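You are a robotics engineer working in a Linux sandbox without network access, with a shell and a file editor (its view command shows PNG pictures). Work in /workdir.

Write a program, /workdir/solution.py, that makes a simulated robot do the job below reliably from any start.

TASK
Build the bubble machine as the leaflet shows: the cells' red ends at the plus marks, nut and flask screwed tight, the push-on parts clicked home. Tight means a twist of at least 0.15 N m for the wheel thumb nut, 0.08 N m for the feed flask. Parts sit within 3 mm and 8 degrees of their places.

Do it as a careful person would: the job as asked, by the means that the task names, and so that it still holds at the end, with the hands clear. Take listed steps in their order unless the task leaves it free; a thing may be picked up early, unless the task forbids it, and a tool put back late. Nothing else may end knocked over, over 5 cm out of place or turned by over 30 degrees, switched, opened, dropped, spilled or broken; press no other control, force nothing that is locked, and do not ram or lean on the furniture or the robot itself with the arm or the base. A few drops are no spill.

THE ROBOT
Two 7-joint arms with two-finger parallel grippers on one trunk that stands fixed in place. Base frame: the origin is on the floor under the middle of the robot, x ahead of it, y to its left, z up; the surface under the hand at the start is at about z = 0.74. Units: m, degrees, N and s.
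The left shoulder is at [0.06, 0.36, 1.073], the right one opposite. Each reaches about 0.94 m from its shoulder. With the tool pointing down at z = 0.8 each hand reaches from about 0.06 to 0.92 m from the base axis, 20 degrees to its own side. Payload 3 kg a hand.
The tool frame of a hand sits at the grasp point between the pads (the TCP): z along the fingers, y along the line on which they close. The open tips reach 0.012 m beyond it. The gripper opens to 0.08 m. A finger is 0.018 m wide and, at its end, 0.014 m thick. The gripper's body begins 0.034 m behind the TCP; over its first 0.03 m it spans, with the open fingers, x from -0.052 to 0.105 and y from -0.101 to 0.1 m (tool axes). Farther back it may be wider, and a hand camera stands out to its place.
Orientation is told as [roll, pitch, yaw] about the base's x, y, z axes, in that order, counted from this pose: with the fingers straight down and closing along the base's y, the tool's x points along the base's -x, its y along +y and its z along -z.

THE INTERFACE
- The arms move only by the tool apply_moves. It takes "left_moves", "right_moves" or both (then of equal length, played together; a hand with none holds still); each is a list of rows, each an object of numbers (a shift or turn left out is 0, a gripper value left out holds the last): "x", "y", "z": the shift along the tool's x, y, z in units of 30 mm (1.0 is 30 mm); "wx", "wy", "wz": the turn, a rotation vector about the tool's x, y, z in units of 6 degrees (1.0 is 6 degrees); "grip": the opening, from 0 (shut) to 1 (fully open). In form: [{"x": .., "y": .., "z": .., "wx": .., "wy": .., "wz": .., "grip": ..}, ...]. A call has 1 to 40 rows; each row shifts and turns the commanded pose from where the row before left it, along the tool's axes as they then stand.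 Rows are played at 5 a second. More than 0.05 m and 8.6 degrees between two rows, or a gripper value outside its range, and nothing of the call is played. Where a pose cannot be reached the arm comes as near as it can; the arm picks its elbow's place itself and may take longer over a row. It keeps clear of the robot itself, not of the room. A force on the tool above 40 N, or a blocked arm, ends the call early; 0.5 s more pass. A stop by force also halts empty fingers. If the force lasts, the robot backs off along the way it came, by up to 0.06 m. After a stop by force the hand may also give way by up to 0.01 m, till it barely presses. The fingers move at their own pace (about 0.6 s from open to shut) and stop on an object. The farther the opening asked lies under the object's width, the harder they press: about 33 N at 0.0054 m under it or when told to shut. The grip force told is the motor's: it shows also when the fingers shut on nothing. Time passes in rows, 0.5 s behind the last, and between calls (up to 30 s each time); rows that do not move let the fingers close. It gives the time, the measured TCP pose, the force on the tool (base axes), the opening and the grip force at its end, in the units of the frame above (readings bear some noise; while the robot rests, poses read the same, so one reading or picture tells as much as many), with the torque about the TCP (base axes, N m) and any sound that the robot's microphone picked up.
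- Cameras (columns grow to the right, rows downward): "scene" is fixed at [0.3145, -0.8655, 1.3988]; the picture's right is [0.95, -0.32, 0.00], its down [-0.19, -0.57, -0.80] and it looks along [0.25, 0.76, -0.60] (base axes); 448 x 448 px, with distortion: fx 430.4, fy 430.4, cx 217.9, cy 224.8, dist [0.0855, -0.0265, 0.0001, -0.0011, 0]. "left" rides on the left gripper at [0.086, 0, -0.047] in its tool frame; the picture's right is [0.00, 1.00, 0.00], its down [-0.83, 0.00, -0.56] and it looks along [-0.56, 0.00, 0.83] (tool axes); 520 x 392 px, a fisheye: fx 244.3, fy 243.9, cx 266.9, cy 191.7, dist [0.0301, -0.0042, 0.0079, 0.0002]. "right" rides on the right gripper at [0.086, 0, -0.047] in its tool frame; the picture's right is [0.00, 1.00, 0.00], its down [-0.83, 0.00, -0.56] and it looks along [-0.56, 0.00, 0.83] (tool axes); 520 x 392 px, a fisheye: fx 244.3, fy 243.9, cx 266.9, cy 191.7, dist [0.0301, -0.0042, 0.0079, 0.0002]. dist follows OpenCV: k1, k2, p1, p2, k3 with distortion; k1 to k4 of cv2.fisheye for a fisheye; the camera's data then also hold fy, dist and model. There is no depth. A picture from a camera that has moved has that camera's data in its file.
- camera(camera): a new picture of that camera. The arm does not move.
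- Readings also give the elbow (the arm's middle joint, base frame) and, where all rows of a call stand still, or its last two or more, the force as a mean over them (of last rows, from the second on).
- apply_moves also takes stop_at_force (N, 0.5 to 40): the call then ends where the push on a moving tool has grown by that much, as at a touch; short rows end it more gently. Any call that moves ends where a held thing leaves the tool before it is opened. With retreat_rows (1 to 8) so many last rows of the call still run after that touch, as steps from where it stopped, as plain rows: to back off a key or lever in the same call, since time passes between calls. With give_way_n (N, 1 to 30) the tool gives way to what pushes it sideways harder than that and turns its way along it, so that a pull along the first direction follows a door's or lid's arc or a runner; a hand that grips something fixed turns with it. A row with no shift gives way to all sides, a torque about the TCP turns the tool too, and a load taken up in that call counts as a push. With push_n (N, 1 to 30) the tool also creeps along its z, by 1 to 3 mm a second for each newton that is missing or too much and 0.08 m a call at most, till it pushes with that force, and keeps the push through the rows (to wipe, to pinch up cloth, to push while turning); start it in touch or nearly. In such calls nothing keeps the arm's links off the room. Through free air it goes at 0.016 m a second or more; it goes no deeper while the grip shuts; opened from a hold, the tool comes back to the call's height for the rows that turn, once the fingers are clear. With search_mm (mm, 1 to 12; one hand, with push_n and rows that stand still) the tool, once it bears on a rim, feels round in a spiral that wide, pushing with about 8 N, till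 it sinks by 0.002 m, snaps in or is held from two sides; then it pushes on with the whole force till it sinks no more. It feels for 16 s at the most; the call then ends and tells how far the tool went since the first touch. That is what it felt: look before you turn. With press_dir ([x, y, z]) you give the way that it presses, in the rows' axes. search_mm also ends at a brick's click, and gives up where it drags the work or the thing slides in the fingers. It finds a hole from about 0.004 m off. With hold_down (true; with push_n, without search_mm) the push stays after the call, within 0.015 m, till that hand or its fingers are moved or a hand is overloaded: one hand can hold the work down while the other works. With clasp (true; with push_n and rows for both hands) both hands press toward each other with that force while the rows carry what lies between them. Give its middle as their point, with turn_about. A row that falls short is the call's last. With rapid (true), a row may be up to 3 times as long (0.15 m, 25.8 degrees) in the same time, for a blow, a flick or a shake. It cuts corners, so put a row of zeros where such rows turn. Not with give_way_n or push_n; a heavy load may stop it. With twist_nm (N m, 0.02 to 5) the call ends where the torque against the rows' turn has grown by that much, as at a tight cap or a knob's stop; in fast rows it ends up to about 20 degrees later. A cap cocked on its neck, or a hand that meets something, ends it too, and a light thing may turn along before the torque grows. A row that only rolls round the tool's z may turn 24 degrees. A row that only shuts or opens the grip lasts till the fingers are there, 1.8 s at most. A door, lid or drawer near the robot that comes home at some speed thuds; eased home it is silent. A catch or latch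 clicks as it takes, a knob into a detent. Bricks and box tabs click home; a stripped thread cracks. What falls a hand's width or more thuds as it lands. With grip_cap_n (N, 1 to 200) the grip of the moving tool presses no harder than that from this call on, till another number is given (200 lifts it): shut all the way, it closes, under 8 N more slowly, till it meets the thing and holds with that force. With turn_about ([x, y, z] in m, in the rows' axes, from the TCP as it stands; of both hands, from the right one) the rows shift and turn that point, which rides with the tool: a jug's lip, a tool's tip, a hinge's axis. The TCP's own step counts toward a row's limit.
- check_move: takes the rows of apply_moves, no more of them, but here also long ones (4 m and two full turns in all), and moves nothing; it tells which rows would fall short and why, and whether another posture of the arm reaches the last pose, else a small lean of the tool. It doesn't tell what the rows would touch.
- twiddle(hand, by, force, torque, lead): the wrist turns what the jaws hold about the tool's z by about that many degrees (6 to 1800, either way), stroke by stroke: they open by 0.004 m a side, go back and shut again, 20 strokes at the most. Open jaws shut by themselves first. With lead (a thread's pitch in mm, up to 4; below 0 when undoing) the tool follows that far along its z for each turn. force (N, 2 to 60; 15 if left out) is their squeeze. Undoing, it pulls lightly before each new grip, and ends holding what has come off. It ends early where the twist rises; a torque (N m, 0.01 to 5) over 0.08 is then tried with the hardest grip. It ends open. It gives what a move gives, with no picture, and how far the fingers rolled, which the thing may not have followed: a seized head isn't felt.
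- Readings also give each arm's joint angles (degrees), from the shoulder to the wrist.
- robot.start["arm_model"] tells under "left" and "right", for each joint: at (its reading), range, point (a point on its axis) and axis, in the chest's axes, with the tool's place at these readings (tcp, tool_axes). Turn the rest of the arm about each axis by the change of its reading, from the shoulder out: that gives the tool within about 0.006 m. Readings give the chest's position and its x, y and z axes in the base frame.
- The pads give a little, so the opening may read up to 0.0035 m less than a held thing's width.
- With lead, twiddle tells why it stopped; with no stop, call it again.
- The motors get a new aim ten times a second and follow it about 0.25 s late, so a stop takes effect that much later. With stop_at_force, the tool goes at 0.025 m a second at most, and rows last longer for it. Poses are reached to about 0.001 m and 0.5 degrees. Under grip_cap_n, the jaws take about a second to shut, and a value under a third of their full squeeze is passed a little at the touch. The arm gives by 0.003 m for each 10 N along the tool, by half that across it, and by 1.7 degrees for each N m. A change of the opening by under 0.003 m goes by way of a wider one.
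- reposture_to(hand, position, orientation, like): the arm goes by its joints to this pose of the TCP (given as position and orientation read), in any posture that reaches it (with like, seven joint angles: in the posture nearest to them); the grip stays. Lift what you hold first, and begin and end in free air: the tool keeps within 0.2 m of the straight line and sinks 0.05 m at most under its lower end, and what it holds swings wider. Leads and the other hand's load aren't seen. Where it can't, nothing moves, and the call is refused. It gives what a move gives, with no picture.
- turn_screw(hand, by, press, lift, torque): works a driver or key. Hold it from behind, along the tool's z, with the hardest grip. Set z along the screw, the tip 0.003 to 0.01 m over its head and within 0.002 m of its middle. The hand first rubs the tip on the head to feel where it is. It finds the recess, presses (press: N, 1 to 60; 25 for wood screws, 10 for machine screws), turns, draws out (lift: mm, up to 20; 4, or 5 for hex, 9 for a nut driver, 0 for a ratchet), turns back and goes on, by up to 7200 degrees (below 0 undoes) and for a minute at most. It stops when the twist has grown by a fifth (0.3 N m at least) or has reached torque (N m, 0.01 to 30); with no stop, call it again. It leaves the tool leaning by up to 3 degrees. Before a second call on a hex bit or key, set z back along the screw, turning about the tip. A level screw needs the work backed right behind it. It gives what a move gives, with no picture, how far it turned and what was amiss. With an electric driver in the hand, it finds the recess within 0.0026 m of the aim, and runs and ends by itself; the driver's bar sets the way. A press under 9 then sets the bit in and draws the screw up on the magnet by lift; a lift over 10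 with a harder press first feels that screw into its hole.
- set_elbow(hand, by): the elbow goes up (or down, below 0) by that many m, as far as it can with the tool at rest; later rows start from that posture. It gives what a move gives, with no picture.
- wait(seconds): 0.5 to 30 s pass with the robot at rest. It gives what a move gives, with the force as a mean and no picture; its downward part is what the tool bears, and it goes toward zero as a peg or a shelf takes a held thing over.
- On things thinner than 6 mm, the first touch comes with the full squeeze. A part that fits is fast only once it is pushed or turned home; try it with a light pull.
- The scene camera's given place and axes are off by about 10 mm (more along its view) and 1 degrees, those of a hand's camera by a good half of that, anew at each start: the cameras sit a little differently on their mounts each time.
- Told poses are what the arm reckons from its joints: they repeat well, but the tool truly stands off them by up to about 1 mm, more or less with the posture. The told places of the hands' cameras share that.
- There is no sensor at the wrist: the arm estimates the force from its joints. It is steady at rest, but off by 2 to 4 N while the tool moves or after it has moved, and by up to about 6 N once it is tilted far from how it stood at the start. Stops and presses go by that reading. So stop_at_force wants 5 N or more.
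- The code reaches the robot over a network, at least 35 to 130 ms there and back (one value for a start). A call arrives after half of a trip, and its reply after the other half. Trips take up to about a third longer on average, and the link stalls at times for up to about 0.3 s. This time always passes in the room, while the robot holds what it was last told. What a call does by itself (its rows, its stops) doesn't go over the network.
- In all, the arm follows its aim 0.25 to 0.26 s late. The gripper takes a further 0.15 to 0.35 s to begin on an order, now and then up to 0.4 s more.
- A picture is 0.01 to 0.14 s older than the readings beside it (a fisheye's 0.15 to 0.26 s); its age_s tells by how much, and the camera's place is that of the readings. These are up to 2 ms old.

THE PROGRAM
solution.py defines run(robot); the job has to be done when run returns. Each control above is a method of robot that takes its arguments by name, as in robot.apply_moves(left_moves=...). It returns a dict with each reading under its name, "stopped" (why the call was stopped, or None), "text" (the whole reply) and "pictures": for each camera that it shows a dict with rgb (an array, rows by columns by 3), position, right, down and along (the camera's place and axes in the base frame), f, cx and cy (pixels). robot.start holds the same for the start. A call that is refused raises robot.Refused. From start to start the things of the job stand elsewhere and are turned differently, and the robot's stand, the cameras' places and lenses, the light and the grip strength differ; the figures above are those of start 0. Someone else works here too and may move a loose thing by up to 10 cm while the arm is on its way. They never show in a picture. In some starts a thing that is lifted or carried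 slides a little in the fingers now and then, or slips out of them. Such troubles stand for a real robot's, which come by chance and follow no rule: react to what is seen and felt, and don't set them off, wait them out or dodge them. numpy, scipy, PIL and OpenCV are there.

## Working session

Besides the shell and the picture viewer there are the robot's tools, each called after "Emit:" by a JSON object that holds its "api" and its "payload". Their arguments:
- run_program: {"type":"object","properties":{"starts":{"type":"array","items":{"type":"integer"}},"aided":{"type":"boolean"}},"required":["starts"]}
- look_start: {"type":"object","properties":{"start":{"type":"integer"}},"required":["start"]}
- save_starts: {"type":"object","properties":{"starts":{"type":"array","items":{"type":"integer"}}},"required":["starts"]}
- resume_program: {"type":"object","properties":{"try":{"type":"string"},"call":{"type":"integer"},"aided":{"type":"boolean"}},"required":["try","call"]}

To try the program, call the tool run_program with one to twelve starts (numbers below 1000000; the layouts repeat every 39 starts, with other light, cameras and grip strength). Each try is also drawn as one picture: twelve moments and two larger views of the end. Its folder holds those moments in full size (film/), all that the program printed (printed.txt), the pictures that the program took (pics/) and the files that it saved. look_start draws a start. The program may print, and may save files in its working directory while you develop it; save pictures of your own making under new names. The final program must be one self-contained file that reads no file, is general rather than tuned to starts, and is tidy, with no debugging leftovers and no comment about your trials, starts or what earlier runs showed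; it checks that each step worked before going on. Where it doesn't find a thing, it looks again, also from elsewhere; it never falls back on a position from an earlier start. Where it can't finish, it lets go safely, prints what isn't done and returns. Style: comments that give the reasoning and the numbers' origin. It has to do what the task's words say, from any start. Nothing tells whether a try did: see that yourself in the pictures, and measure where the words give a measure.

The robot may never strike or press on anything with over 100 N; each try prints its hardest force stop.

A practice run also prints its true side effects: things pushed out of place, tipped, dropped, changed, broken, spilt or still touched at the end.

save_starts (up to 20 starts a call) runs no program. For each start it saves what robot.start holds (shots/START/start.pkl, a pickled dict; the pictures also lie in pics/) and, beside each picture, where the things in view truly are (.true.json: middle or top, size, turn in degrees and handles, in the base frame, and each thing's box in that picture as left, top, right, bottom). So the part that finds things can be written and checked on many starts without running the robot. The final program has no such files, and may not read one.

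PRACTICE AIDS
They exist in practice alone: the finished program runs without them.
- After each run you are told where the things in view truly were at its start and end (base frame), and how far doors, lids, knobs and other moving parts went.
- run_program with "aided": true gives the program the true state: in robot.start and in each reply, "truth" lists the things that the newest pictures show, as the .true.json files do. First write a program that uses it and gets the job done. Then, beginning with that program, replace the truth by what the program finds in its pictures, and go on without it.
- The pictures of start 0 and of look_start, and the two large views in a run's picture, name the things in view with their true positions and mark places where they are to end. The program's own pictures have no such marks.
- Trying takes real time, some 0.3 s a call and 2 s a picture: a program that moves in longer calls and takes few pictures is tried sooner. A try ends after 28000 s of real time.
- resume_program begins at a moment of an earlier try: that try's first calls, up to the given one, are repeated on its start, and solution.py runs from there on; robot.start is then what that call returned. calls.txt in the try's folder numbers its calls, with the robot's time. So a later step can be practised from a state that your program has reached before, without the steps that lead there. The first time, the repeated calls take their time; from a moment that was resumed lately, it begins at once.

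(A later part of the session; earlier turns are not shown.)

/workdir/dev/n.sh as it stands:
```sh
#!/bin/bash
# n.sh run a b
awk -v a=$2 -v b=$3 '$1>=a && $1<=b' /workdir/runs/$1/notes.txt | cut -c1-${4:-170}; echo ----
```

```bash
cd /workdir; cat src/65_plan*
```

```text
# ---------------------------------------------------------------- planning

FINGERTIPS = 12.0           # mm beyond the TCP
# The plays, in mm, by which the fingers open wider than a part, best first: to take a part its place is known to a mm
# or two, to leave it exactly.
TAKING, LEAVING = (22, 14, 8), (14, 9, 5)
DETOUR = 10.0               # the cost of setting a part down on the way; the same as that of only 1.2 mm of room
DEAD_END = 20 * DETOUR      # and that of a place from which no way on is known


@functools.lru_cache
def hand_boxes(width, opening):
    """The hand in mm as boxes that run back without end: x from and to, |y| from and to, and the foremost z.

    The fingers' boxes cover their way from the opening to the width of what they close on.
    """
    return np.array([(-9, 9, width / 2, opening / 2 + 14.5, FINGERTIPS), (-10, 10, width / 2, opening / 2 + 19, -7),
                     (-11, 11, width / 2, opening / 2 + 27, -13), (-23, 23, 0, 104, -34), (-32, 32, 0, 104, -66),
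                     (-53, -23, 0, 17, -44), (23, 70, 0, 8, -62), (68, 105, 0, 17, -47), (-90, 90, 0, 90, -105)], float)


def room(tool, points, width=0.0, opening=FULL_OPENING):
    """How many mm the hand keeps from the points as it comes in along its own z; below 0 it would hit them."""
    local = carry(inverse(tool), points) / MM
    local = local[(local[:, 2] < FINGERTIPS + 0.5) & (abs(local[:, :2]) < 150).all(axis=1)]
    x, y, z = local[:, :1], abs(local[:, 1:2]), local[:, 2:]
    x0, x1, y0, y1, z1 = hand_boxes(width, opening).T
    out = np.stack([np.maximum(x0 - x, x - x1), np.maximum(np.where(y0 > 0, y0, -99) - y, y - y1), z - z1])
    return float((np.linalg.norm(np.maximum(out, 0), axis=0) + np.minimum(out.max(axis=0), 0)).min(initial=45))


def over_table(tool, opening):
    """How many mm the hand's lowest corner is over the table."""
    x0, x1, _, y, z = hand_boxes(0, opening).T
    up_x, up_y, up_z, height = tool[2]
    return (height - TABLE_Z) / MM + (np.minimum(up_x * x0, up_x * x1) - abs(up_y) * y + up_z * z).min()


@dataclasses.dataclass(eq=False)
class Stop:
    """A pose of the tool where it takes or leaves a part, with the opening there and the loose parts in the way."""

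    cost: float
    tool: np.ndarray
    opening: float = 0.0
    room: float = 0.0               # mm
    blockers: tuple = ()


@dataclasses.dataclass(eq=False)
class Grasp:
    """A way to hold a part, and how the part is set on the table from there."""

    hold: np.ndarray                # the part's pose in the tool's frame
    width: float
    released: np.ndarray = None     # its pose over the origin as it is let go, which may lean,
    rest: np.ndarray = None         # and as it then comes to lie
    cost: float = 0.0


@dataclasses.dataclass(eq=False)
class Errand:
    """A way to carry a part: by which hand, how it is held, from where, and to which seat or place on the table."""

    hand: Hand
    part: Thing
    grasp: Grasp
    take: Stop
    leave: Stop
    number: int = None          # the seat's number in its step; None for the table

    @property
    def end(self):
        return self.leave.tool @ self.grasp.hold

    @property
    def cost(self):
        return self.take.cost + self.leave.cost + DETOUR * (self.number is None)

    @property
    def blockers(self):
        return self.take.blockers + self.leave.blockers


def by_cost(options):
    """The options that will do, cheapest first."""
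    return sorted((option for option in options if option.cost < math.inf), key=lambda option: option.cost)


@functools.cache
def repeats(kind):
    """The turns about its own z that leave a part as it was. A cell's would roll the hand over, so it has none."""
    step = 360 if kind == "cell" else KINDS[kind].repeat or 15
    return np.array([upright(0, 0, 0, yaw) for yaw in range(0, 360, step)])


def usable(tool):
    """Whether the hand leans by no more than 62 degrees: beyond that the wrist would come down among the things."""
    return tool[2, 2] < -0.47


def pinches(shape, axes, pitches):
    """Where the fingers hold a shape as they close along the y of some axes: (tool's pose in its frame, width, cost).

    They need two faces square to the pads and opposite each other, and must pass nothing wider on their way in.
    """
    half, far = int(shape.radius / MM) + 12, 100
    x, z = np.meshgrid(*[np.arange(-half, half + 1) * MM] * 2)
    # Maps of a mm a cell: how far the shape stands out toward each finger, and its width where it can be held.
    maps, square = [], True
    for way in (axes[:, 1], -axes[:, 1]):
        rays = unit(np.outer(x, axes[:, 0]) + np.outer(z, axes[:, 2]) - far * way)
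        depth, _, normal = shape.cast(np.eye(4), shape.middle + far * way, rays)
        maps.append(np.maximum((far - depth) / MM, -99))
        square &= abs(normal @ way) > 0.985
    maps.append(np.where(square & (sum(maps) < FULL_OPENING - TAKING[-1]), sum(maps), -99))
    maps = np.stack(maps, axis=-1).reshape(*x.shape, 3).astype(np.float32)
    for pitch in pitches:
        turned = cv2.warpAffine(maps, cv2.getRotationMatrix2D((half, half), -pitch, 1), x.shape,
                                flags=cv2.INTER_NEAREST, borderMode=cv2.BORDER_REPLICATE)
        # What lies in the way of fingers that go 2 mm astray; and the palm is 34 mm behind the TCP.
        out = cv2.dilate(turned, np.ones((48, 23)), anchor=(11, 33))
        deepest = np.argmax(turned[..., 0].max(axis=1) > -99) + 32
        for bite in (1, 3, 6, 12):          # by how many mm the hold lies inside the pads' edges
            side = 9 - min(bite + 1, 6)
            widths = cv2.dilate(turned[..., 2], np.ones((21 - bite, 2 * side + 1)), anchor=(side, 8))
            holds = ((widths > 2) & (widths > out[..., 0] + out[..., 1] - 1))[:deepest + 1]
            holds[:, (np.arange(x.shape[1]) - half) % 5 > 0] = False
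            for row, column in np.argwhere(holds[1:] & ~holds[:-1]) + (1, 0):
                at = np.array([column - half, (out[row, column, 0] - out[row, column, 1]) / 2, row - half])
                # Held far from its middle or by something thin, a part may swing round in the fingers.
                width = round(widths[row, column])
                cost = 8 / bite + math.hypot(at[0], at[2] + FINGERTIPS - bite) / 40 + 6 / width
                yield frame(shape.middle, axes @ turn("y", pitch)) @ frame(at * MM), width, cost


def releases(name, across):
    """The ways to let a part go on the table with the fingers closed along one of its axes: (cost, released, rest).

    It may lean about that axis and fall to rest by itself. The share of its toppling angle that is safe grows with
    that angle, since a tall part would swing over to its other side where a flat one just falls flat.
    """
    kind, shape, options = KINDS[name], SHAPES[name], []
    for (rank, (lean, roll)), half in itertools.product(enumerate(kind.rests), (0, 180)):
        rest = resting(name, (lean, roll + half), 0, 0, 0)
        if half and kind.repeat not in (0, 180) or abs(rest[2, :3] @ across) > 0.2:
            continue
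        options.append((2 * DETOUR * rank, rest, rest))
        for side in (-1, 1):
            poses = [rest @ nudge(np.r_[0, 0, 0, side * math.radians(angle) * across]) for angle in range(91)]
            # It falls back for as long as leaning lifts its middle; the first 5 degrees pass over the model's bumps.
            heights = [np.mean(z) - np.min(z) for z in (carry(pose, shape.skin)[:, 2] for pose in poses)]
            topples = 5 + np.argmax(np.diff(heights[5:], append=0) < 0)
            safe = topples ** 2 // 90
            for angle in (*range(safe, 3, -7), *range(safe + 7, topples, 7)):
                released = raised(poses[angle], TABLE_Z - carry(poses[angle], shape.skin)[:, 2].min())
                options.append((2 * DETOUR * rank + 1 + angle / 15 + 5 * DETOUR * (angle > safe), released, rest))
    return sorted(options, key=lambda option: option[0])


@functools.cache
def relay_grasps(name):
    """All the grasps from which a part can be set on the table, each with its best way to do that."""
    grasps, period = [], 360 // len(repeats(name))
    ways = [(turn("z", yaw), 360) for yaw in range(0, period, 15)] + [(turn("x", roll), period) for roll in (90, -90)]
    for axes, pitches in ways:
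        options = releases(name, axes[:, 1])
        for tool, width, cost in pinches(SHAPES[name], axes, np.arange(0, pitches, 7.5) if options else ()):
            for more, released, rest in options:
                if usable(released @ tool) and over_table(released @ tool, width + LEAVING[-1]) > 1:
                    grasps.append(Grasp(inverse(tool), width, released, rest, cost + more))
                    break
    return by_cost(grasps)


class Planner:
    """Finds the ways to carry one part among the other things, in the end to one of its numbered seats."""

    def __init__(self, hands, bench, part, seats=None, foresee=False):
        """With foresee, the machine is taken to be built as far as it will be at the part's turn."""
        self.hands, self.bench, self.part, self.kind = hands, bench, part, KINDS[part.kind]
        self.machine = bench.machine(part.kind)
        self.others = self.survey(bench.things([part]))
        seats = seats or dict(enumerate(ghost.pose for ghost in self.machine if ghost.kind == part.kind))
        # The ways to finish: by which hand, with which grasp, at which Stop and seat. The hand is upright then.
        self.endings, rest = [], resting(part.kind, self.kind.rests[0], 0, 0, 0)
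        for hand, yaw, number in itertools.product(hands, self.kind.across, seats):
            tool = frame(np.array(self.kind.grip) * MM, rest[:3, :3].T @ turn("z", yaw) @ HAND_DOWN)
            grasp = Grasp(inverse(tool), self.kind.width, rest, rest)
            leave = self.best_stop(hand, seats[number], grasp, LEAVING)
            if leave.cost < math.inf:
                self.endings.append((hand, grasp, leave, number))
        if foresee:
            self.others += self.survey(self.machine)

    @staticmethod
    def survey(things):
        """Each of some things with its middle and the points of its surface."""
        return [(thing, thing.middle, carry(thing.pose, thing.shape.skin)) for thing in things]

    def rate(self, hand, tool, width, plays):
        """A pose as a Stop with the best of the plays. Its cost grows as the room shrinks toward the errors of a mm."""
        best = Stop(math.inf, tool)
        if over_table(tool, width + plays[-1]) <= 1 or (strain := hand.strain(tool)) == math.inf:
            return best
        # What has gone wrong once is tried another way, if there is one.
        strain += DETOUR / 2 * sum(off < 8 * MM and turned < 25 for off, turned in
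                                   (gap(tool, failure) for failure in self.bench.failures))
        near = [(thing, points) for thing, middle, points in self.others
                if np.linalg.norm(middle - tool[:3, 3]) < 0.2 + thing.shape.radius]
        for rank, play in enumerate(plays):
            opening = min(width + play, FULL_OPENING)
            if strain + rank < best.cost and over_table(tool, opening) > 1:
                rooms = {thing: room(tool, points, width, opening) for thing, points in near}
                blockers = tuple(thing for thing in rooms if thing.loose and rooms[thing] < 2)
                free = min((rooms[thing] for thing in rooms if thing not in blockers), default=45)
                cost = strain + rank + 12 / free + DETOUR * len(blockers) if free > 0.8 else math.inf
                if cost < best.cost:
                    best = Stop(cost, tool, opening, free, blockers)
        return best

    def tools(self, pose, grasp):
        """The tool's poses for a grasp on the part, with that turned in any way that leaves it the same."""
        return [tool for tool in pose @ repeats(self.part.kind) @ inverse(grasp.hold) if usable(tool)]

    def best_stop(self, hand, pose, grasp, plays):
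        """The cheapest Stop for a grasp on the part at a pose; its cost is endless where there is none."""
        stops = by_cost(self.rate(hand, tool, grasp.width, plays) for tool in self.tools(pose, grasp))
        return stops[0] if stops else Stop(math.inf, pose @ inverse(grasp.hold))

    def mountings(self):
        """The errands that take the part straight to a seat."""
        for hand, grasp, leave, number in self.endings:
            yield Errand(hand, self.part, grasp, self.best_stop(hand, self.part.pose, grasp, TAKING), leave, number)

    def spots(self, hand, count=8):
        """The best (cost, point) to set the part down: with room and table round it, in reach now and at its turn.

        The hand's body passes over what is lower than 44 mm, and needs 115 mm beside what is taller.
        """
        top, radius = self.bench.top, self.part.shape.radius
        cloud = np.concatenate([points for _, _, points in self.others + self.survey(self.machine)])
        tall = cloud[(cloud[:, 2] > TABLE_Z + 0.044) | (self.part.shape.high[2] > 0.051)]
        near, near_tall = (KDTree(points[:, :2]).query(top[:, :2])[0] for points in (cloud, tall))
        out = {one: np.linalg.norm((top - SHOULDERS[one.side])[:, :2], axis=1) for one in self.hands}
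        far = np.maximum(out[hand], np.min([out[one] for one, *_ in self.endings or [(hand,)]], axis=0))
        way = np.linalg.norm(top - self.part.middle, axis=1)
        costs = (100 * np.maximum(0, radius + 0.04 - near) + 60 * np.maximum(0, 0.115 - near_tall)
                 + 100 * np.maximum(0, far - 0.75) + 50 * np.maximum(0, 0.12 - self.bench.inside) + 2 * way)
        costs[(near < radius + 0.012) | (way < 0.05)] = math.inf
        while count and costs.min() < math.inf:
            point, count = top[costs.argmin()], count - 1
            yield costs.min(), point
            costs[np.linalg.norm(top - point, axis=1) < 0.05] = math.inf

    def sequels(self, rest):
        """The ways to take the part up again from a rest over the origin: (cost of what follows, hand, tool's pose)."""
        relays = ((2 * DETOUR + grasp.cost, hand, tool) for grasp in relay_grasps(self.part.kind)
                  for tool in self.tools(rest, grasp) if over_table(tool, grasp.width + TAKING[-1]) > 1
                  for hand in self.hands)
        endings = [(leave.cost, hand, tool) for hand, grasp, leave, _ in self.endings
                   for tool in self.tools(rest, grasp)]
        return [*endings, *itertools.islice(relays, 16)]

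    def set_down(self, hand, grasp, take):
        """The best errand that sets the part down at a free spot from one grasp."""
        sequels, best = self.sequels(grasp.rest), Stop(math.inf, take.tool)
        least = min([DEAD_END, *(more for more, _, _ in sequels)])
        for (cost, (x, y, _)), yaw in itertools.product(self.spots(hand), range(0, 360, 30)):
            place = upright(x, y, 0, yaw)
            leave = self.rate(hand, place @ grasp.released @ inverse(grasp.hold), grasp.width, LEAVING)
            if not leave.blockers and leave.cost + cost + least < best.cost:
                leave.cost += cost + min([DEAD_END, *(more + one.strain(place @ tool) for more, one, tool in sequels)])
                best = min(best, leave, key=lambda stop: stop.cost)
        return Errand(hand, self.part, grasp, take, best)

    def relays(self, count=4):
        """The errands that set the part down elsewhere, from each hand's best few grasps that aren't alike."""
        for hand in self.hands:
            takes = []
            for grasp in relay_grasps(self.part.kind):
                if len(takes) >= count and takes[count - 1][0].cost < grasp.cost + 2:
                    break
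                take = self.best_stop(hand, self.part.pose, grasp, TAKING)
                if take.cost < math.inf:
                    take.cost += grasp.cost + (180 - lean_of(take.tool)) / 25
                    alike = [entry for entry in takes if gap(entry[0].tool, take.tool)[1] < 12]
                    if all(take.cost < other.cost for other, _ in alike):
                        takes = sorted([(take, grasp), *(entry for entry in takes if entry not in alike)],
                                       key=lambda entry: entry[0].cost)
            for take, grasp in takes[:count]:
                yield self.set_down(hand, grasp, take)


def first_free(errands, hands, bench):
    """The cheapest errand with nothing in its way, or one that clears the way for it; None if there is neither."""
    @functools.cache
    def clearings(blocker):
        return by_cost(errand for errand in Planner(hands, bench, blocker).relays() if not errand.blockers)

    for errand in by_cost(errands):
        if all(map(clearings, errand.blockers)):
            return clearings(errand.blockers[0])[0] if errand.blockers else errand
    return None


def next_errand(hands, bench, parts, seats=None):
    """What to do next to get one of some like parts onto one of some seats, or else just elsewhere; or None.

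    A part that lies too far out or on its side is first set down elsewhere, and so is one that stands in the way.
    """
    planners = [Planner(hands, bench, part, seats) for part in parts if part.pose is not None]
    errands = by_cost(errand for planner in planners if seats for errand in planner.mountings())
    if all(errand.take.cost > DETOUR for errand in errands):
        errands += [errand for planner in planners for errand in planner.relays()]
    return first_free(errands, hands, bench)


def in_shadow(hands, bench):
    """The parts that lie so near the machine that no hand could take them at their turn, when it has grown."""
    wheel_row = carry(bench.base.pose, np.array([(x, WHEEL_ROW, 0) for x in (MOTOR_AT, 0, POST_AT)]) * MM)
    return [part for part in bench.things()
            if part.loose and np.linalg.norm(wheel_row - part.middle, axis=1).min() < 0.22
            and not by_cost(Planner(hands, bench, part, foresee=True).mountings())]
```

```bash
cd /workdir; cat src/60_hand*; cat src/35_models*
```

```text
# ---------------------------------------------------------------- hands

SHOULDERS = {"left": np.array([0.06, 0.36, 1.073]), "right": np.array([0.06, -0.36, 1.073])}
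SIDES = {"left": 1.0, "right": -1.0}
FULL_OPENING = 80.0                     # mm
ROW_SHIFT, ROW_TURN = 0.03, 6.0         # the units of a row
BRISK, STEADY, GENTLE = 0.045, 0.02, 0.005      # metres a row; the limit is 0.05
TOUCH = 7.0                             # N: safely over the 4 N by which the force reading wanders in motion
# By the arm's model: the lengths from shoulder to elbow and on to the wrist, how far the last joint lies beside the
# wrist, and where it lies in the tool's frame.
UPPER_ARM, FOREARM, WRIST_OFFSET, LAST_JOINT = 0.3266, 0.3928, 0.088, (0, 0, -0.21)
FOLDED = 0.226                          # the wrist's least distance from the shoulder: 5 degrees off the elbow's stop


def tool_pose(at, yaw, pitch=0.0):
    """The tool at a point, turned by yaw; a pitch above 0 raises the camera's side."""
    return frame(at, turn("z", yaw) @ turn("y", pitch) @ HAND_DOWN)


def backed(tool, distance):
    """A tool's pose drawn back along its fingers."""
    return tool @ frame((0, 0, -distance))


def split_turn(axes):
    """A tool's axes as a yaw and the rotation vector, in the room's axes, of the tilt that follows it."""
    _, _, z, w = Rotation.from_matrix(axes @ HAND_DOWN).as_quat()
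    yaw = math.degrees(2 * math.atan2(z, w))
    return yaw, Rotation.from_matrix(axes @ HAND_DOWN @ turn("z", -yaw)).as_rotvec()


class Trouble(Exception):
    """A step that didn't work."""


class Hand:
    """One arm with its gripper and camera. Openings are in mm."""

    def __init__(self, robot, side, readings):
        self.robot, self.side, self.readings = robot, side, readings
        self.lens = Lens(robot.start["pictures"][side])
        self.rest = tool_pose((0.36, 0.56 * SIDES[side], 1.06), 0)      # high up and out of the other hand's way
        self.aim = self.pose            # rows count from the pose last commanded, not from the one reached
        self.part = None                # what it holds,
        self.hold = None                # that part's pose in the tool's frame,
        self.width = 0.0                # and the opening at which the fingers stopped on it

    def read(self, name):
        return np.array(self.readings[f"{self.side}_{name}"], float)

    @property
    def pose(self):
        axes = Rotation.from_euler("xyz", self.read("orientation"), degrees=True).as_matrix()
        return frame(self.read("position"), axes @ HAND_DOWN)

    @property
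    def opening(self):
        return float(self.read("gripper_width")) / MM

    @property
    def load(self):
        """What it holds, as a list of bodies."""
        return [(self.part.shape, self.pose @ self.hold)] if self.part else []

    def easy_yaw(self, point):
        """The tool's yaw at a point with the last joint in the middle of its range of -209 to 119 degrees."""
        out = point[:2] - SHOULDERS[self.side][:2]
        return math.degrees(math.atan2(out[1], out[0])) - 45 * SIDES[self.side]

    def wrist_turn(self, pose):
        """How far the last joint is from the middle of its range at a pose, with the elbow up."""
        return wrap(split_turn(pose[:3, :3])[0] - self.easy_yaw(pose[:3, 3]))

    def posture(self, pose):
        """The seven joint angles at a pose with the elbow on top, and the wrist's distance from the shoulder."""
        mirror = np.array([1, -SIDES[self.side], 1])
        out, along = (carry(pose, LAST_JOINT) - SHOULDERS[self.side]) * mirror, pose[:3, 2] * mirror
        forearm = out
        for _ in range(3):          # the offset lies in the plane of forearm and tool, so the two settle together
            wrist = out - WRIST_OFFSET * unit(forearm - (forearm @ along) * along)
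            span = math.hypot(*wrist)
            upper, lower = (math.degrees(math.acos(wrist[2] / span) + sign * math.acos(
                min(1.0, max(-1.0, (own ** 2 + span ** 2 - other ** 2) / (2 * own * span)))))
                for sign, own, other in ((-1, UPPER_ARM, FOREARM), (1, FOREARM, UPPER_ARM)))
            # Both links are cranked at the elbow, by 14.6 and 12.1 degrees.
            swing, upper, lower = math.degrees(math.atan2(wrist[1], wrist[0])), upper - 14.6, lower + 12.1
            axes = turn("z", swing) @ turn("y", lower)
            forearm = axes[:, 2]
        x, y, z = along @ axes
        twist, bend = math.degrees(math.atan2(y, x)), math.degrees(math.atan2(math.hypot(x, y), z))
        x, y, _ = (pose[:3, 1] * mirror * mirror[1]) @ axes @ turn("z", twist) @ turn("y", bend)
        roll = wrap(math.degrees(math.atan2(-x, y)) + 45) - 45
        return np.array([swing, upper, 0, lower - upper, twist, bend, roll]), span

    def leeway(self, pose):
        """How far a pose may shift outward and inward before the arm is at a limit, in m; and the last joint's turn.

        Inward the arm folds up, or the forearm comes into line with the tool, where a tilt would spin the wrist round;
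        an upright tool passes that by. A degree counts as 2 mm, and a bend to the side for less than one downward.
        """
        (*_, twist, bend, roll), span = self.posture(pose)
        bend *= math.cos(math.radians(twist)) + 0.6 * abs(math.sin(math.radians(twist)))
        bend += 2 * max(0, lean_of(pose) - 160)
        return UPPER_ARM + FOREARM - span, min(span - FOLDED, 2 * MM * bend), abs(roll + 45)

    def strain(self, pose):
        """A cost that grows toward the limits of arm and wrist at a pose and on the way in, and is endless beyond."""
        # Far over on the other side it would meet the other arm, even with that at rest. The last joint may turn by
        # 164 degrees either way, of which 12 are kept to spare.
        across = max(0, *(-SIDES[self.side] * carry(pose, np.array([(0, 0, 0), LAST_JOINT]))[:, 1]))
        if across > 0.34:
            return math.inf
        *slacks, roll = self.leeway(pose)
        if min(slacks) < 8 * MM or roll > 152:
            return math.inf
        slack, roll = min(*slacks, *self.leeway(backed(pose, 0.05))[:2]), max(roll, abs(self.wrist_turn(pose)))
        if slack < 8 * MM or roll > 152:
            return math.inf
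        return (0.02 / slack) ** 2 + (roll / 110) ** 4 + (across / 0.22) ** 4

    def within_reach(self, pose, spare=0.03):
        """The pose, shifted level toward the shoulder or away from it as far as need be."""
        step = 5 * MM * unit((pose[:3, 3] - SHOULDERS[self.side]) * (1, 1, 0))
        for _ in range(60):
            outward, inward, _ = self.leeway(pose)
            if min(outward, inward) > spare or inward < spare < outward < spare + 5 * MM:
                break
            pose = shifted(pose, -step if outward < spare else step)
        return pose

    def path(self, line, pace, spin=8.0, ease=True):
        """Poses a row apart along a line of poses; the yaw goes the way round that the wrist allows.

        A row shifts by pace and turns by spin at the most (its limit is 8.6 degrees); with ease, the first and last
        rows are shorter.
        """
        values = np.array([[*pose[:3, 3], self.easy_yaw(pose[:3, 3]) + self.wrist_turn(pose),
                            *split_turn(pose[:3, :3])[1]] for pose in line])
        changes = np.diff(values, axis=0)
        small = np.array([gap(a, b)[1] < 12 for a, b in itertools.pairwise(line)])
        changes[small, 3] = wrap(changes[small, 3])
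        values[1:] = values[0] + np.cumsum(changes, axis=0)
        angles = abs(changes[:, 3]) + np.degrees(np.linalg.norm(changes[:, 4:], axis=1))
        marks = np.r_[0, np.cumsum(np.maximum(np.linalg.norm(changes[:, :3], axis=1) / pace, angles / spin))]
        count = max(1, math.ceil(marks[-1]))
        steps = np.ones(count) if count < 3 or not ease else np.r_[0.5, np.ones(count - 1), 0.6, 0.25]
        times = np.cumsum(steps) / steps.sum() * marks[-1]
        rows = np.transpose([np.interp(times, marks, column) for column in values.T])
        return [frame(v[:3], Rotation.from_rotvec(v[4:]).as_matrix() @ turn("z", v[3]) @ HAND_DOWN) for v in rows]

    def call(self, name, **arguments):
        """Calls one of the robot's controls, notes the readings, and checks that a held part is still there."""
        before = self.pose[:3, 3]
        reply = getattr(self.robot, name)(**arguments)
        self.readings.update(reply)
        if self.part and (self.opening < 0.7 * self.width or "left the tool" in reply["text"]):
            part, self.part, back = self.part, None, before - self.pose[:3, 3]
            # The fingers take a moment to shut and the arm to stop, so it fell a little way back.
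            part.lose(self.pose[:3, 3] + unit(back) * min(0.1, np.linalg.norm(back)))
            raise Trouble(f"{part} slipped out of the fingers")
        return reply

    def play(self, poses, opening=None, **options):
        """Plays poses as rows, 40 to a call, and returns the last reply."""
        scale = np.repeat([ROW_SHIFT, math.radians(ROW_TURN)], 3)
        for first in range(0, len(poses), 40):
            batch = poses[first:first + 40]
            rows = [dict(zip(("x", "y", "z", "wx", "wy", "wz"), map(float, twist_of(inverse(a) @ b) / scale)))
                    for a, b in zip([self.aim, *batch], batch)]
            if opening is not None:
                rows[0]["grip"] = float(np.clip(opening / FULL_OPENING, 0, 1))
            reply = self.call("apply_moves", **{self.side + "_moves": rows}, **options)
            off, turned = gap(batch[-1], self.pose)
            # The arm lands within 0.3 mm of its aim, so half of a small miss is taken for an error in the aim.
            share = 1.0 if reply["stopped"] or "push_n" in options or off > MM or turned > 1 else 0.5
            self.aim = batch[-1] @ nudge(share * twist_of(inverse(batch[-1]) @ self.pose))
            if reply["stopped"] or off > 0.01:
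                break
        return reply

    def move(self, *legs, pace=BRISK, opening=None, **options):
        """Moves along legs, each a pose or a line of poses, and eases off at the end of each."""
        poses = [self.aim]
        for leg in legs:
            poses += self.path([poses[-1], *np.reshape(leg, (-1, 4, 4))], pace)
        return self.play(poses[1:], opening, **options)

    def feel(self, goal):
        """Moves slowly toward a pose till it touches something."""
        return self.move(goal, pace=GENTLE, stop_at_force=TOUCH)

    def press(self, force, **options):
        """Pushes straight down with a force for a second, or as long as a search takes."""
        way = [float(value) for value in -self.aim[2, :3]]
        return self.play([self.aim] * 5, push_n=force, press_dir=way, **options)

    def raise_elbow(self):
        """The elbow sags sideways over many moves, which uses up the last joint's range; this puts it back on top."""
        shoulder = SHOULDERS[self.side]
        aside = np.cross(unit((carry(self.pose, LAST_JOINT) - shoulder) * (1, 1, 0)), self.read("elbow") - shoulder)[2]
        if abs(aside) > 0.09:
            before = self.pose  # dev
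            self.call("set_elbow", hand=self.side, by=0.3)
            self.aim = self.pose
            note("  elbow", self.side, aside, np.cross(unit((carry(self.pose, LAST_JOINT) - shoulder) * (1, 1, 0)), self.read("elbow") - shoulder)[2], gap(before, self.pose)[0] / MM)  # dev

    def awry(self):
        """By how many degrees a joint has wound away from the posture with the elbow on top."""
        return abs(self.read("joint angles") - self.posture(self.pose)[0]).max()

    def untangle(self):
        """Takes the arm up to its rest, as far as it gets, and there by its joints to the usual posture."""
        self.move(self.within_reach(raised(self.aim, max(0, self.rest[2, 3] - self.aim[2, 3]))), self.rest)
        note("  UNTANGLE", self.side, self.read("joint angles"), self.pose[:3, 3] / MM)  # dev
        with contextlib.suppress(self.robot.Refused):
            self.call("reposture_to", hand=self.side, position=self.rest[:3, 3].tolist(), orientation=[0, 0, 0],
                      like=self.posture(self.rest)[0].tolist())
        self.aim = self.pose
        note("    now", self.read("joint angles"), self.pose[:3, 3] / MM)  # dev

    def unwind(self):
        """Rolls the tool back from the end of the last joint's range, where screwing leaves it."""
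        wound = SIDES[self.side] * (self.read("joint angles")[6] + 45)
        rolls = np.arange(8, abs(wound) - 70, 8)
        if len(rolls):
            self.play([self.aim @ upright(0, 0, 0, math.copysign(roll, wound)) for roll in rolls])

    def look(self):
        """A picture from where the hand stands. It may be 0.26 s old, so the hand first rests."""
        self.call("wait", seconds=0.5)
        picture = self.robot.camera(camera=self.side)["pictures"][self.side]
        return View(picture, self.lens, self.pose, self.opening * MM)
# ---------------------------------------------------------------- the kit
# Sizes are in mm, measured by fitting these models to close pictures; rounded corners make some look a little under
# size. A part's frame sits in the middle of its underside, or under its socket. The base's x runs toward the post;
# the wheel's row and the cells' row lie along it.

DECK = 20.0                                 # the top of the base's plate
WHEEL_ROW, CELL_ROW = 25.1, -42.8
MOTOR_AT, GEARBOX_AT, DISH_AT, POST_AT, KNOB_AT = -86.6, -11.5, 63.5, 115.5, -109.6
CELLS_AT = (-44.7, 21.5)
PIN_CIRCLE = 32.0                           # the radius on which the hub's six pins stand
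RACK_TOP = 6.0
CUP_AT = POST_AT - DISH_AT                  # the arm reaches from the post to over the wick


def base_shape(plate_only=False):
    """The base: its plate, the post with its peg, the parts' sockets, and the cells' holders with their marks."""
    top = 19.2
    pieces = [block("purple", (-133, 133), (-69.4, 69.4), (3.5, top))]
    if plate_only:
        return Shape(*pieces)
    pieces += [block("purple", (POST_AT - 7.9, POST_AT + 7.9), (WHEEL_ROW - 7.9, WHEEL_ROW + 7.9), (top, 91.4)),
               block("purple", (POST_AT - 4, POST_AT + 4), (WHEEL_ROW - 4, WHEEL_ROW + 4), (91.4, 104)),
               tube("purple", 12.9, 15.8, top, 31.2, MOTOR_AT, WHEEL_ROW),
               tube("purple", 21, 24.55, top, 27.2, MOTOR_AT, WHEEL_ROW),
               tube("purple", 27.1, 29.45, top, 25.2, DISH_AT, WHEEL_ROW),
               *square_tube("purple", (18.6, 12.6), (21.35, 15.35), top, 31, GEARBOX_AT, WHEEL_ROW),
               rod("steel", 3, top, 31.3, KNOB_AT, CELL_ROW)]
    ink = (top, top + 0.1)
    for x in CELLS_AT:
        pieces.append(block("white", (x + 16.8, x + 19.2), (-68.5, -58.5), ink))        # the upright of the plus
        for s in (-1, 1):
            pieces.append(block("white", (x + s * 18 - 5, x + s * 18 + 5), (-64.7, -62.3), ink))
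            pieces.append(block("purple", sorted((x + s * 26, x + s * 28.3)), (CELL_ROW - 12.45, CELL_ROW + 12.45),
                                (top, 31.4)))
            pieces += [block("purple", sorted((x + s * 17, x + s * 23)),
                             sorted((CELL_ROW + t * 7.85, CELL_ROW + t * 10.15)), (top, 26.6)) for t in (-1, 1)]
    return Shape(*pieces)


def bossed_disc(paint, bore, radius, thickness, boss, height):
    """A disc with a boss on top and a bore through both."""
    return lathe(paint, [(bore, 0), (radius, 0), (radius, thickness), (boss, thickness), (boss, height),
                         (bore, height)])


SHAPES = {
    "base": base_shape(),
    "plate": base_shape(plate_only=True),
    "cell": Shape(rod("green", 6.8, 0, 38.7), rod("red", 6.8, 38.7, 48.6), rod("mirror", 2.6, 48.6, 50)),
    "knob": Shape(lathe("black", [(0, 11.5), (3.5, 11.5), (3.5, 0), (10.5, 0), (10.5, 11.3), (11, 11.8), (11, 16.4),
                                  (9.6, 18), (0, 18)]), rod("sheen", 9.6, 18, 18.05)),
    "cover": Shape(*square_tube("white", (62.8, 13.3), (65.3, 15.8), 0.4, 17.9),
                   block("white", (-65.3, 65.3), (-15.8, 15.8), (17.9, 19.9))),
    "gearbox": Shape(block("yellow", (-18.1, 18.1), (-12.05, 12.05), (0.5, 39.7)), rod("white", 9.1, 39.7, 57.8),
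                     rod("mirror", 4, 57.8, 75.8), rod("mirror", 3, 75.8, 91)),
    "motor": Shape(rod("black", 12, 1.2, 4.8), rod("mirror", 11.6, 0.4, 1.2), rod("mirror", 12, 4.8, 25.2),
                   rod("steel", 2, 25.2, 38)),
    "fan": Shape(rod("orange", 7.6, 0, 23.5),
                 *[block("orange", (7, 22), (-7.5, 7.5), (5.8, 6.4), yaw=72 * k, roll=29.6) for k in range(5)]),
    "dish": Shape(lathe("blue", [(0, 0.8), (26.1, 0.8), (26.1, 25.7), (23.1, 25.7), (23.1, 4), (17.3, 4), (17.3, 13.3),
                                 (13.5, 13.3), (13.5, 4), (0, 4)])),
    # The duct's inside looks teal from either end, as if it had a floor halfway; the grille's ring marks its top.
    "duct": Shape(tube("teal", 25.5, 28.5, 0.3, 55.7), rod("teal", 25.5, 27, 29), tube("teal", 12, 14, 53.7, 55.7)),
    "wick": Shape(rod("olive", 13, 1.7, 51.6)),
    "hub": Shape(bossed_disc("white", 4.1, 41.05, 3.5, 10.9, 17.8),
                 *[block("white", (PIN_CIRCLE - 3.05, PIN_CIRCLE + 3.05), (-3.05, 3.05), (3.5, 15.7), yaw=60 * k)
                   for k in range(6)]),
    "wand": Shape(*square_tube("pink", (3.4, 3.4), (7, 7), 0, 13.9), block("pink", (7, 26.9), (-2.9, 2.9), (0, 3.2)),
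                  tube("pink", 12, 16.8, 0, 3.1, 43.4)),
    "nut": Shape(bossed_disc("red", 2.5, 29.65, 2.05, 13.55, 16.85)),
    "arm": Shape(*square_tube("grey", (4.4, 4.4), (8.9, 8.9), 0, 15.8), block("grey", (8.9, 38), (-5.8, 5.8), (0, 7.7)),
                 lathe("grey", [(2, 0), (14.7, 0), (14.7, 16), (10.5, 16), (10.5, 4), (2, 4)], CUP_AT)),
    # The label goes only part of the way round, so it is left out.
    "flask": Shape(rod("yellow", 9, 0, 15.3),
                   lathe("sky", [(0, 15.3), (10, 15.3), (15, 21), (17, 24), (17, 58.5), (15.5, 60), (0, 60)])),
    "stand": Shape(block("wood", (-28, 28), (-28, 28), (0, 18))),
    "rack": Shape(block("wood", (-40, 40), (-35, 35), (0, RACK_TOP)),
                  *[block("wood", (x - 1.5, x + 1.5), (y - 3, y + 3), (RACK_TOP, 10))
                    for x in (-32, -14, 14, 32) for y in (-20, 20)]),
    # An A3 sheet that leans back by 24 degrees; its frame sits under the middle of its foot, with y to the back.
    "leaflet": Shape(block("white", (-217.5, 217.5), (62, 64), (-13.4, 296.6), roll=-24)),
}


@functools.cache
def wheel_shape(pins):
    """The hub with wands on some of its pins. Their sockets show its turn; their rings have too much play for that."""
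    pieces = [piece for pin in pins for piece in (
        block("pink", (PIN_CIRCLE - 7, PIN_CIRCLE + 7), (-7, 7), (3.5, 17.4), yaw=60 * pin),
        block("pink", (PIN_CIRCLE + 7, PIN_CIRCLE + 17), (-2.9, 2.9), (3.2, 6.4), yaw=60 * pin))]
    return Shape(*SHAPES["hub"].boxes, *SHAPES["hub"].lathes, *pieces)


@functools.cache
def gripper_shape(opening):
    """The gripper in the tool's frame, at an opening in mm, a little larger than pictures and touch show it."""
    pieces = [block("white", (-23, 23), (-104, 104), (-66, -34)), block("white", (-32, 32), (-104, 104), (-105, -66)),
              block("black", (-53, -28), (-17, 17), (-80, -44))]
    for s in (-1, 1):
        for paint, half, inner, outer, z in (("black", 9.5, 0, 14.5, (-10, 12)), ("white", 10, 4, 19, (-10, -2)),
                                             ("white", 11, 4, 27, (-34, -10))):
            y = sorted((s * (opening / 2 + inner), s * (opening / 2 + outer)))
            pieces.append(block(paint, (-half, half), y, z))
    return Shape(*pieces)


def fingertip_shape(opening):
    """The faces of the fingertips that the camera sees: a black pad on a white backing, at an opening in mm."""
    return Shape(*[block(paint, (8, 9), sorted((s * (opening / 2 + inner), s * (opening / 2 + outer))), (-9, 9.8))
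                   for s in (-1, 1) for paint, inner, outer in (("black", 0, 9.8), ("white", 9.8, 14.3))])
```

```bash
cd /workdir; cat dev/slips.py | head -30; cd dev; for b in 011 012 013 014; do python slips.py $b 2>&1 | cut -c1-200; done; cd ..; cat runs/01[34]_*/notes.txt | awk '$2=="parent"{print $3,$5}' | sort -k1,1 -k2,2n | awk '{n[$1]++; if(n[$1]<=8) s[$1]=s[$1]" "$2} END{for(k in n) print k,n[k],s[k]}'; cat runs/01[34]_*/notes.txt | awk '$2=="seated"{print $3,$4}' | sort -k1,1 -k2,2n | awk '{n[$1]++; if(n[$1]<=6) s[$1]=s[$1]" "$2} END{for(k in n) print k,n[k],s[k]}'
```

```text
import sys,glob,pickle,numpy as np
def readlog(p):
    out=[]
    with open(p,'rb') as f:
        while True:
            try: out.append(pickle.load(f))
            except Exception: return out
for run in sorted(sum((glob.glob('/workdir/runs/%s*'%a) for a in sys.argv[1:]),[])):
    try: L=readlog(run+'/log.pkl')
    except Exception: continue
    st={};grips=0;R=dict(L[0][2])
    for i,(n,kw,r) in enumerate(L[1:],1):
        prev=dict(R);R.update(r)
        for s in('left','right'):
            if s+'_moves' not in kw: continue
            p=np.array(R[s+'_position']);q=np.array(prev[s+'_position'])
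            if 'grip_cap_n' in kw: st[s]=dict(t=R['clock'],p=p,path=0,i=i);grips+=1
            elif s in st:
                st[s]['path']+=np.linalg.norm(p-q)
                if 'left the tool' in r['text'] and '(dev)' not in r['text']:
                    print(run[-14:],'call',i,'(+%d)'%(i-st[s]['i']),'grip#',grips,'dt %.1f'%(R['clock']-st[s]['t']),'calldt %.1f'%(R['clock']-prev['clock']),'away %.0f'%(1000*np.linalg.norm((p-st[s]['p'])[:2])),'up %.0f'%(1000*(p-st[s]['p'])[2]),'z %.0f'%(p[2]*1000-740),'rows',len(kw[s+'_moves']),r['stopped'][:22],[l for l in r['text'].split('\n') if 'heard' in l])
    print(run[-14:],'grips',grips)
ns/011_start10 grips 16
ns/011_start12 call 200 (+2) grip# 5 dt 5.9 calldt 4.3 away 161 up 124 z 144 rows 31 stopped in row 14 (rig []
ns/011_start12 call 308 (+6) grip# 9 dt 13.6 calldt 2.3 away 243 up 40 z 65 rows 9 stopped in row 7 (righ []
ns/011_start12 grips 17
ns/011_start13 grips 20
ns/011_start15 grips 19
ns/011_start17 grips 16
ns/011_start19 call 196 (+1) grip# 5 dt 2.3 calldt 2.3 away 0 up 25 z 72 rows 5 stopped in row 5 (left []
ns/011_start19 grips 18
uns/011_start2 call 469 (+3) grip# 13 dt 8.3 calldt 5.8 away 396 up 29 z 69 rows 26 stopped in row 26 (lef []
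uns/011_start2 grips 15
ns/011_start22 grips 15
ns/011_start24 grips 14
ns/011_start27 grips 18
uns/011_start5 grips 20
uns/011_start7 grips 17
uns/012_start0 grips 0
ns/013_start42 grips 23
ns/013_start49 grips 22
ns/013_start53 grips 26
ns/013_start55 grips 23
ns/013_start56 call 65 (+2) grip# 1 dt 5.4 calldt 3.8 away 134 up 66 z 79 rows 20 stopped in row 14 (lef []
ns/013_start56 call 429 (+2) grip# 21 dt 5.5 calldt 3.8 away 204 up 45 z 59 rows 28 stopped in row 14 (rig []
ns/013_start56 grips 28
ns/013_start57 grips 24
ns/013_start60 grips 25
ns/013_start61 call 361 (+1) grip# 16 dt 2.3 calldt 2.3 away 0 up 25 z 39 rows 5 stopped in row 5 (righ []
ns/013_start61 call 426 (+2) grip# 19 dt 5.6 calldt 4.0 away 205 up 25 z 40 rows 34 stopped in row 14 (rig []
ns/013_start61 grips 27
ns/013_start68 call 160 (+1) grip# 5 dt 2.3 calldt 2.3 away 1 up 25 z 41 rows 5 stopped in row 5 (righ []
ns/013_start68 call 352 (+2) grip# 15 dt 4.5 calldt 2.9 away 23 up 104 z 122 rows 20 stopped in row 9 (righ []
ns/013_start68 grips 27
ns/013_start69 grips 25
ns/013_start72 grips 24
ns/013_start77 grips 27
ns/014_start78 grips 26
ns/014_start79 grips 27
ns/014_start80 grips 23
ns/014_start82 grips 24
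ns/014_start83 grips 23
ns/014_start84 grips 24
ns/014_start85 grips 22
ns/014_start86 grips 22
ns/014_start87 call 196 (+2) grip# 8 dt 6.8 calldt 5.2 away 354 up 85 z 110 rows 23 stopped in row 23 (lef []
ns/014_start87 grips 23
ns/014_start89 grips 24
ns/014_start90 call 267 (+1) grip# 11 dt 2.4 calldt 2.4 away 1 up 25 z 76 rows 5 stopped in row 5 (left []
ns/014_start90 grips 24
ns/014_start91 grips 23
dish 48  0.67 0.70 0.73 0.74 0.74 0.75 0.75 0.76
arm 48  0.66 0.66 0.71 0.71 0.72 0.74 0.76 0.76
hub 392  0.42 0.45 0.46 0.47 0.48 0.49 0.49 0.50
gearbox 48  0.28 0.36 0.39 0.42 0.42 0.44 0.47 0.49
wick 24  0.80 0.83 0.87 0.90 0.90 0.91
fan 24  0.85 0.86 0.87 0.87 0.88 0.88
dish 24  0.49 0.58 0.59 0.66 0.68 0.72
wand 144  0.56 0.56 0.59 0.60 0.60 0.61
nut 24  0.86 0.87 0.88 0.88 0.88 0.89
flask 24  0.78 0.80 0.84 0.84 0.84 0.85
cell 48  0.58 0.60 0.64 0.65 0.65 0.66
motor 24  0.50 0.52 0.52 0.54 0.55 0.59
duct 24  0.78 0.78 0.79 0.79 0.80 0.81
arm 24  0.78 0.79 0.79 0.79 0.80 0.80
hub 24  0.75 0.85 0.87 0.88 0.88 0.89
knob 24  0.87 0.91 0.93 0.93 0.93 0.94
gearbox 24  0.82 0.84 0.87 0.87 0.87 0.88
cover 24  0.97 0.98 0.99 0.99 0.99 0.99
```

```bash
cd /workdir; bash dev/n.sh 015_start93 172 380 170; bash dev/n.sh 015_start110 395 560 170;  bash dev/n.sh 015_start102 675 870 170
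```

```text
176   hover 0.74 [-0.20 0.12 0.00] 0.00
179   grip 21.00 [24.1] [0.5 -0.5 0.4 -3.5 0.0 -0.8]
181 DROP knob [579.3 93.9 820.2]
181 TROUBLE the speed knob slipped out of the fingers
189   locate knob 0.65 [603.5 13.5 769.6]
191   elbow right -0.10 -0.02 0.65
199   elbow left -0.13 -0.04 0.67
201     find knob 47.24 0.46 [603.7 13.6 768.8] 97.25
201     find knob 31.04 0.51 [604.2 12.8 768.7] 83.76
201     find knob -7.00 0.44 [602.7 11.7 770.8] 51.03
201     truth [604.0 13.0 769.0] 180 -129.00
203   elbow left 0.19 0.07 1.21
208   elbow right -0.09 -0.05 0.81
213   locate knob 0.58 [797.5 -25.3 750.4]
225     find knob 25.14 0.53 [797.7 -25.7 751.5] 15.71
225     find knob 22.04 0.53 [797.9 -25.7 752.6] 24.99
225     find knob 7.74 0.45 [797.4 -27.4 753.6] 91.33
225     truth [604.0 13.0 769.0] 180 -129.00
230   elbow right -0.22 -0.06 0.33
244   locate knob 0.25
263   locate knob 0.40 [876.1 156.3 751.0]
272     truth [604.0 13.0 769.0] 180 -129.00
272 NO ERRAND knob
274   elbow left 0.13 0.04 0.46
276   elbow right 0.14 0.07 0.30
293   locate knob 0.25
296   elbow left -0.10 -0.03 0.69
300   elbow left 0.11 0.06 0.51
314   locate knob 0.41 [874.5 156.4 751.0]
323     truth [604.0 13.0 769.0] 180 -129.00
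323 NO ERRAND knob
325   elbow left 0.13 0.02 0.55
327   elbow right 0.13 0.01 0.46
331   elbow right -0.14 -0.08 0.85
345   locate knob 0.25
348   elbow left -0.11 -0.06 0.28
365   locate knob 0.37 [870.8 162.1 751.0]
374     truth [604.0 13.0 769.0] 180 -129.00
374 NO ERRAND knob
374 SKIP knob
374 cover RELAY right 2.57 4.54 54 46 [275.6 -498.2 760.3] [558.6 -567.9 760.3] 22.50 22.50 32 0.00 0.00
376   elbow left 0.16 0.02 1.36
380   hover 0.00 [-12.3 2.5 0.0] 0.00
380   edges 0.30 [2.4 0.3 0.0] 1.57
380 TROUBLE the battery cover isn't where it was
----
395   elbow right 0.11 0.05 0.42
399   hover 0.81 [-0.55 -0.44 0.00] 1.82
402   grip 16.90 [24.8] [-0.3 -0.6 -0.5 3.5 1.7 0.0]
404 DROP gearbox [601.1 -115.4 855.2]
404 TROUBLE the wheel gearbox slipped out of the fingers
408   elbow left 0.11 0.03 0.91
408   short 4.04  [-23.8 -34.5 -9.6 153.0 -6.1 60.8 -28.7]
415   locate gearbox 0.37 [613.9 -29.0 785.7]
417   elbow right -0.11 -0.06 0.22
426     truth [603.0 -30.0 805.0] 0 -99.00
435   locate gearbox 0.29 [610.0 -13.4 758.1]
444   elbow right 0.10 0.05 0.79
446     truth [603.0 -30.0 805.0] 0 -99.00
451   elbow right -0.23 -0.04 0.44
465   locate gearbox 0.38 [600.4 -55.3 758.3]
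467   elbow right -0.10 -0.06 0.10
475     find gearbox -65.90 0.45 [598.5 -54.2 758.2] 91.43
475     truth [603.0 -30.0 805.0] 0 -99.00
477   elbow right -0.23 -0.07 0.28
479   elbow left -0.10 -0.04 0.28
483   elbow left 0.10 0.02 0.24
497   locate gearbox 0.25
497 NO ERRAND gearbox
516   locate gearbox 0.61 [604.8 -11.1 763.1]
525     truth [603.0 -30.0 805.0] 0 -99.00
527   elbow right -0.21 -0.04 0.79
529   elbow left -0.23 -0.03 0.35
533   elbow left 0.11 0.05 0.52
547   locate gearbox 0.31 [585.1 -52.3 758.6]
556   elbow right 0.10 0.06 0.28
558     find gearbox -80.76 0.41 [598.1 -54.2 756.5] 103.98
558     truth [603.0 -30.0 805.0] 0 -99.00
558 NO ERRAND gearbox
558 SKIP gearbox
----
678   base 0.97 [0.1 -0.4 -0.3 -0.1 -0.0 -0.4]
678   seated arm 0.89 [0.08 0.33 -0.21] 0.17
678 flask mount left 0.35 0.28 56 48 [601.9 218.5 790.0] [530.7 -31.4 885.7] 0.00 0.00 34 0.00 0.00
682   hover 0.85 [-0.2 1.4 0.0] 0.00
685   grip 33.00 [26.3] [-0.9 -0.3 -0.5 -3.5 -1.7 -5.0]
687 DROP flask [545.7 19.3 925.0]
687 TROUBLE the feed flask slipped out of the fingers
695   locate flask 0.39 [566.2 39.7 757.0]
714   locate flask 0.28 [585.6 70.8 808.1]
725   elbow left 0.19 0.04 1.16
743   locate flask 0.25
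746   elbow left -0.09 -0.08 0.62
763   locate flask 0.25
763 NO ERRAND flask
766   elbow right 0.15 0.04 1.03
770   elbow right -0.10 -0.08 0.73
784   locate flask 0.76 [611.2 363.2 757.0]
795     truth [587.0 79.0 831.0] 67 -108.00
797   elbow left 0.09 0.07 0.24
801   elbow left 0.25 0.03 0.73
815   locate flask 0.25
815 NO ERRAND flask
818   elbow right 0.11 0.05 0.10
835   locate flask 0.77 [611.6 359.2 757.0]
846     truth [587.0 79.0 831.0] 67 -108.00
851   elbow left 0.22 0.05 0.37
865   locate flask 0.25
865 NO ERRAND flask
865 SKIP flask
----
```

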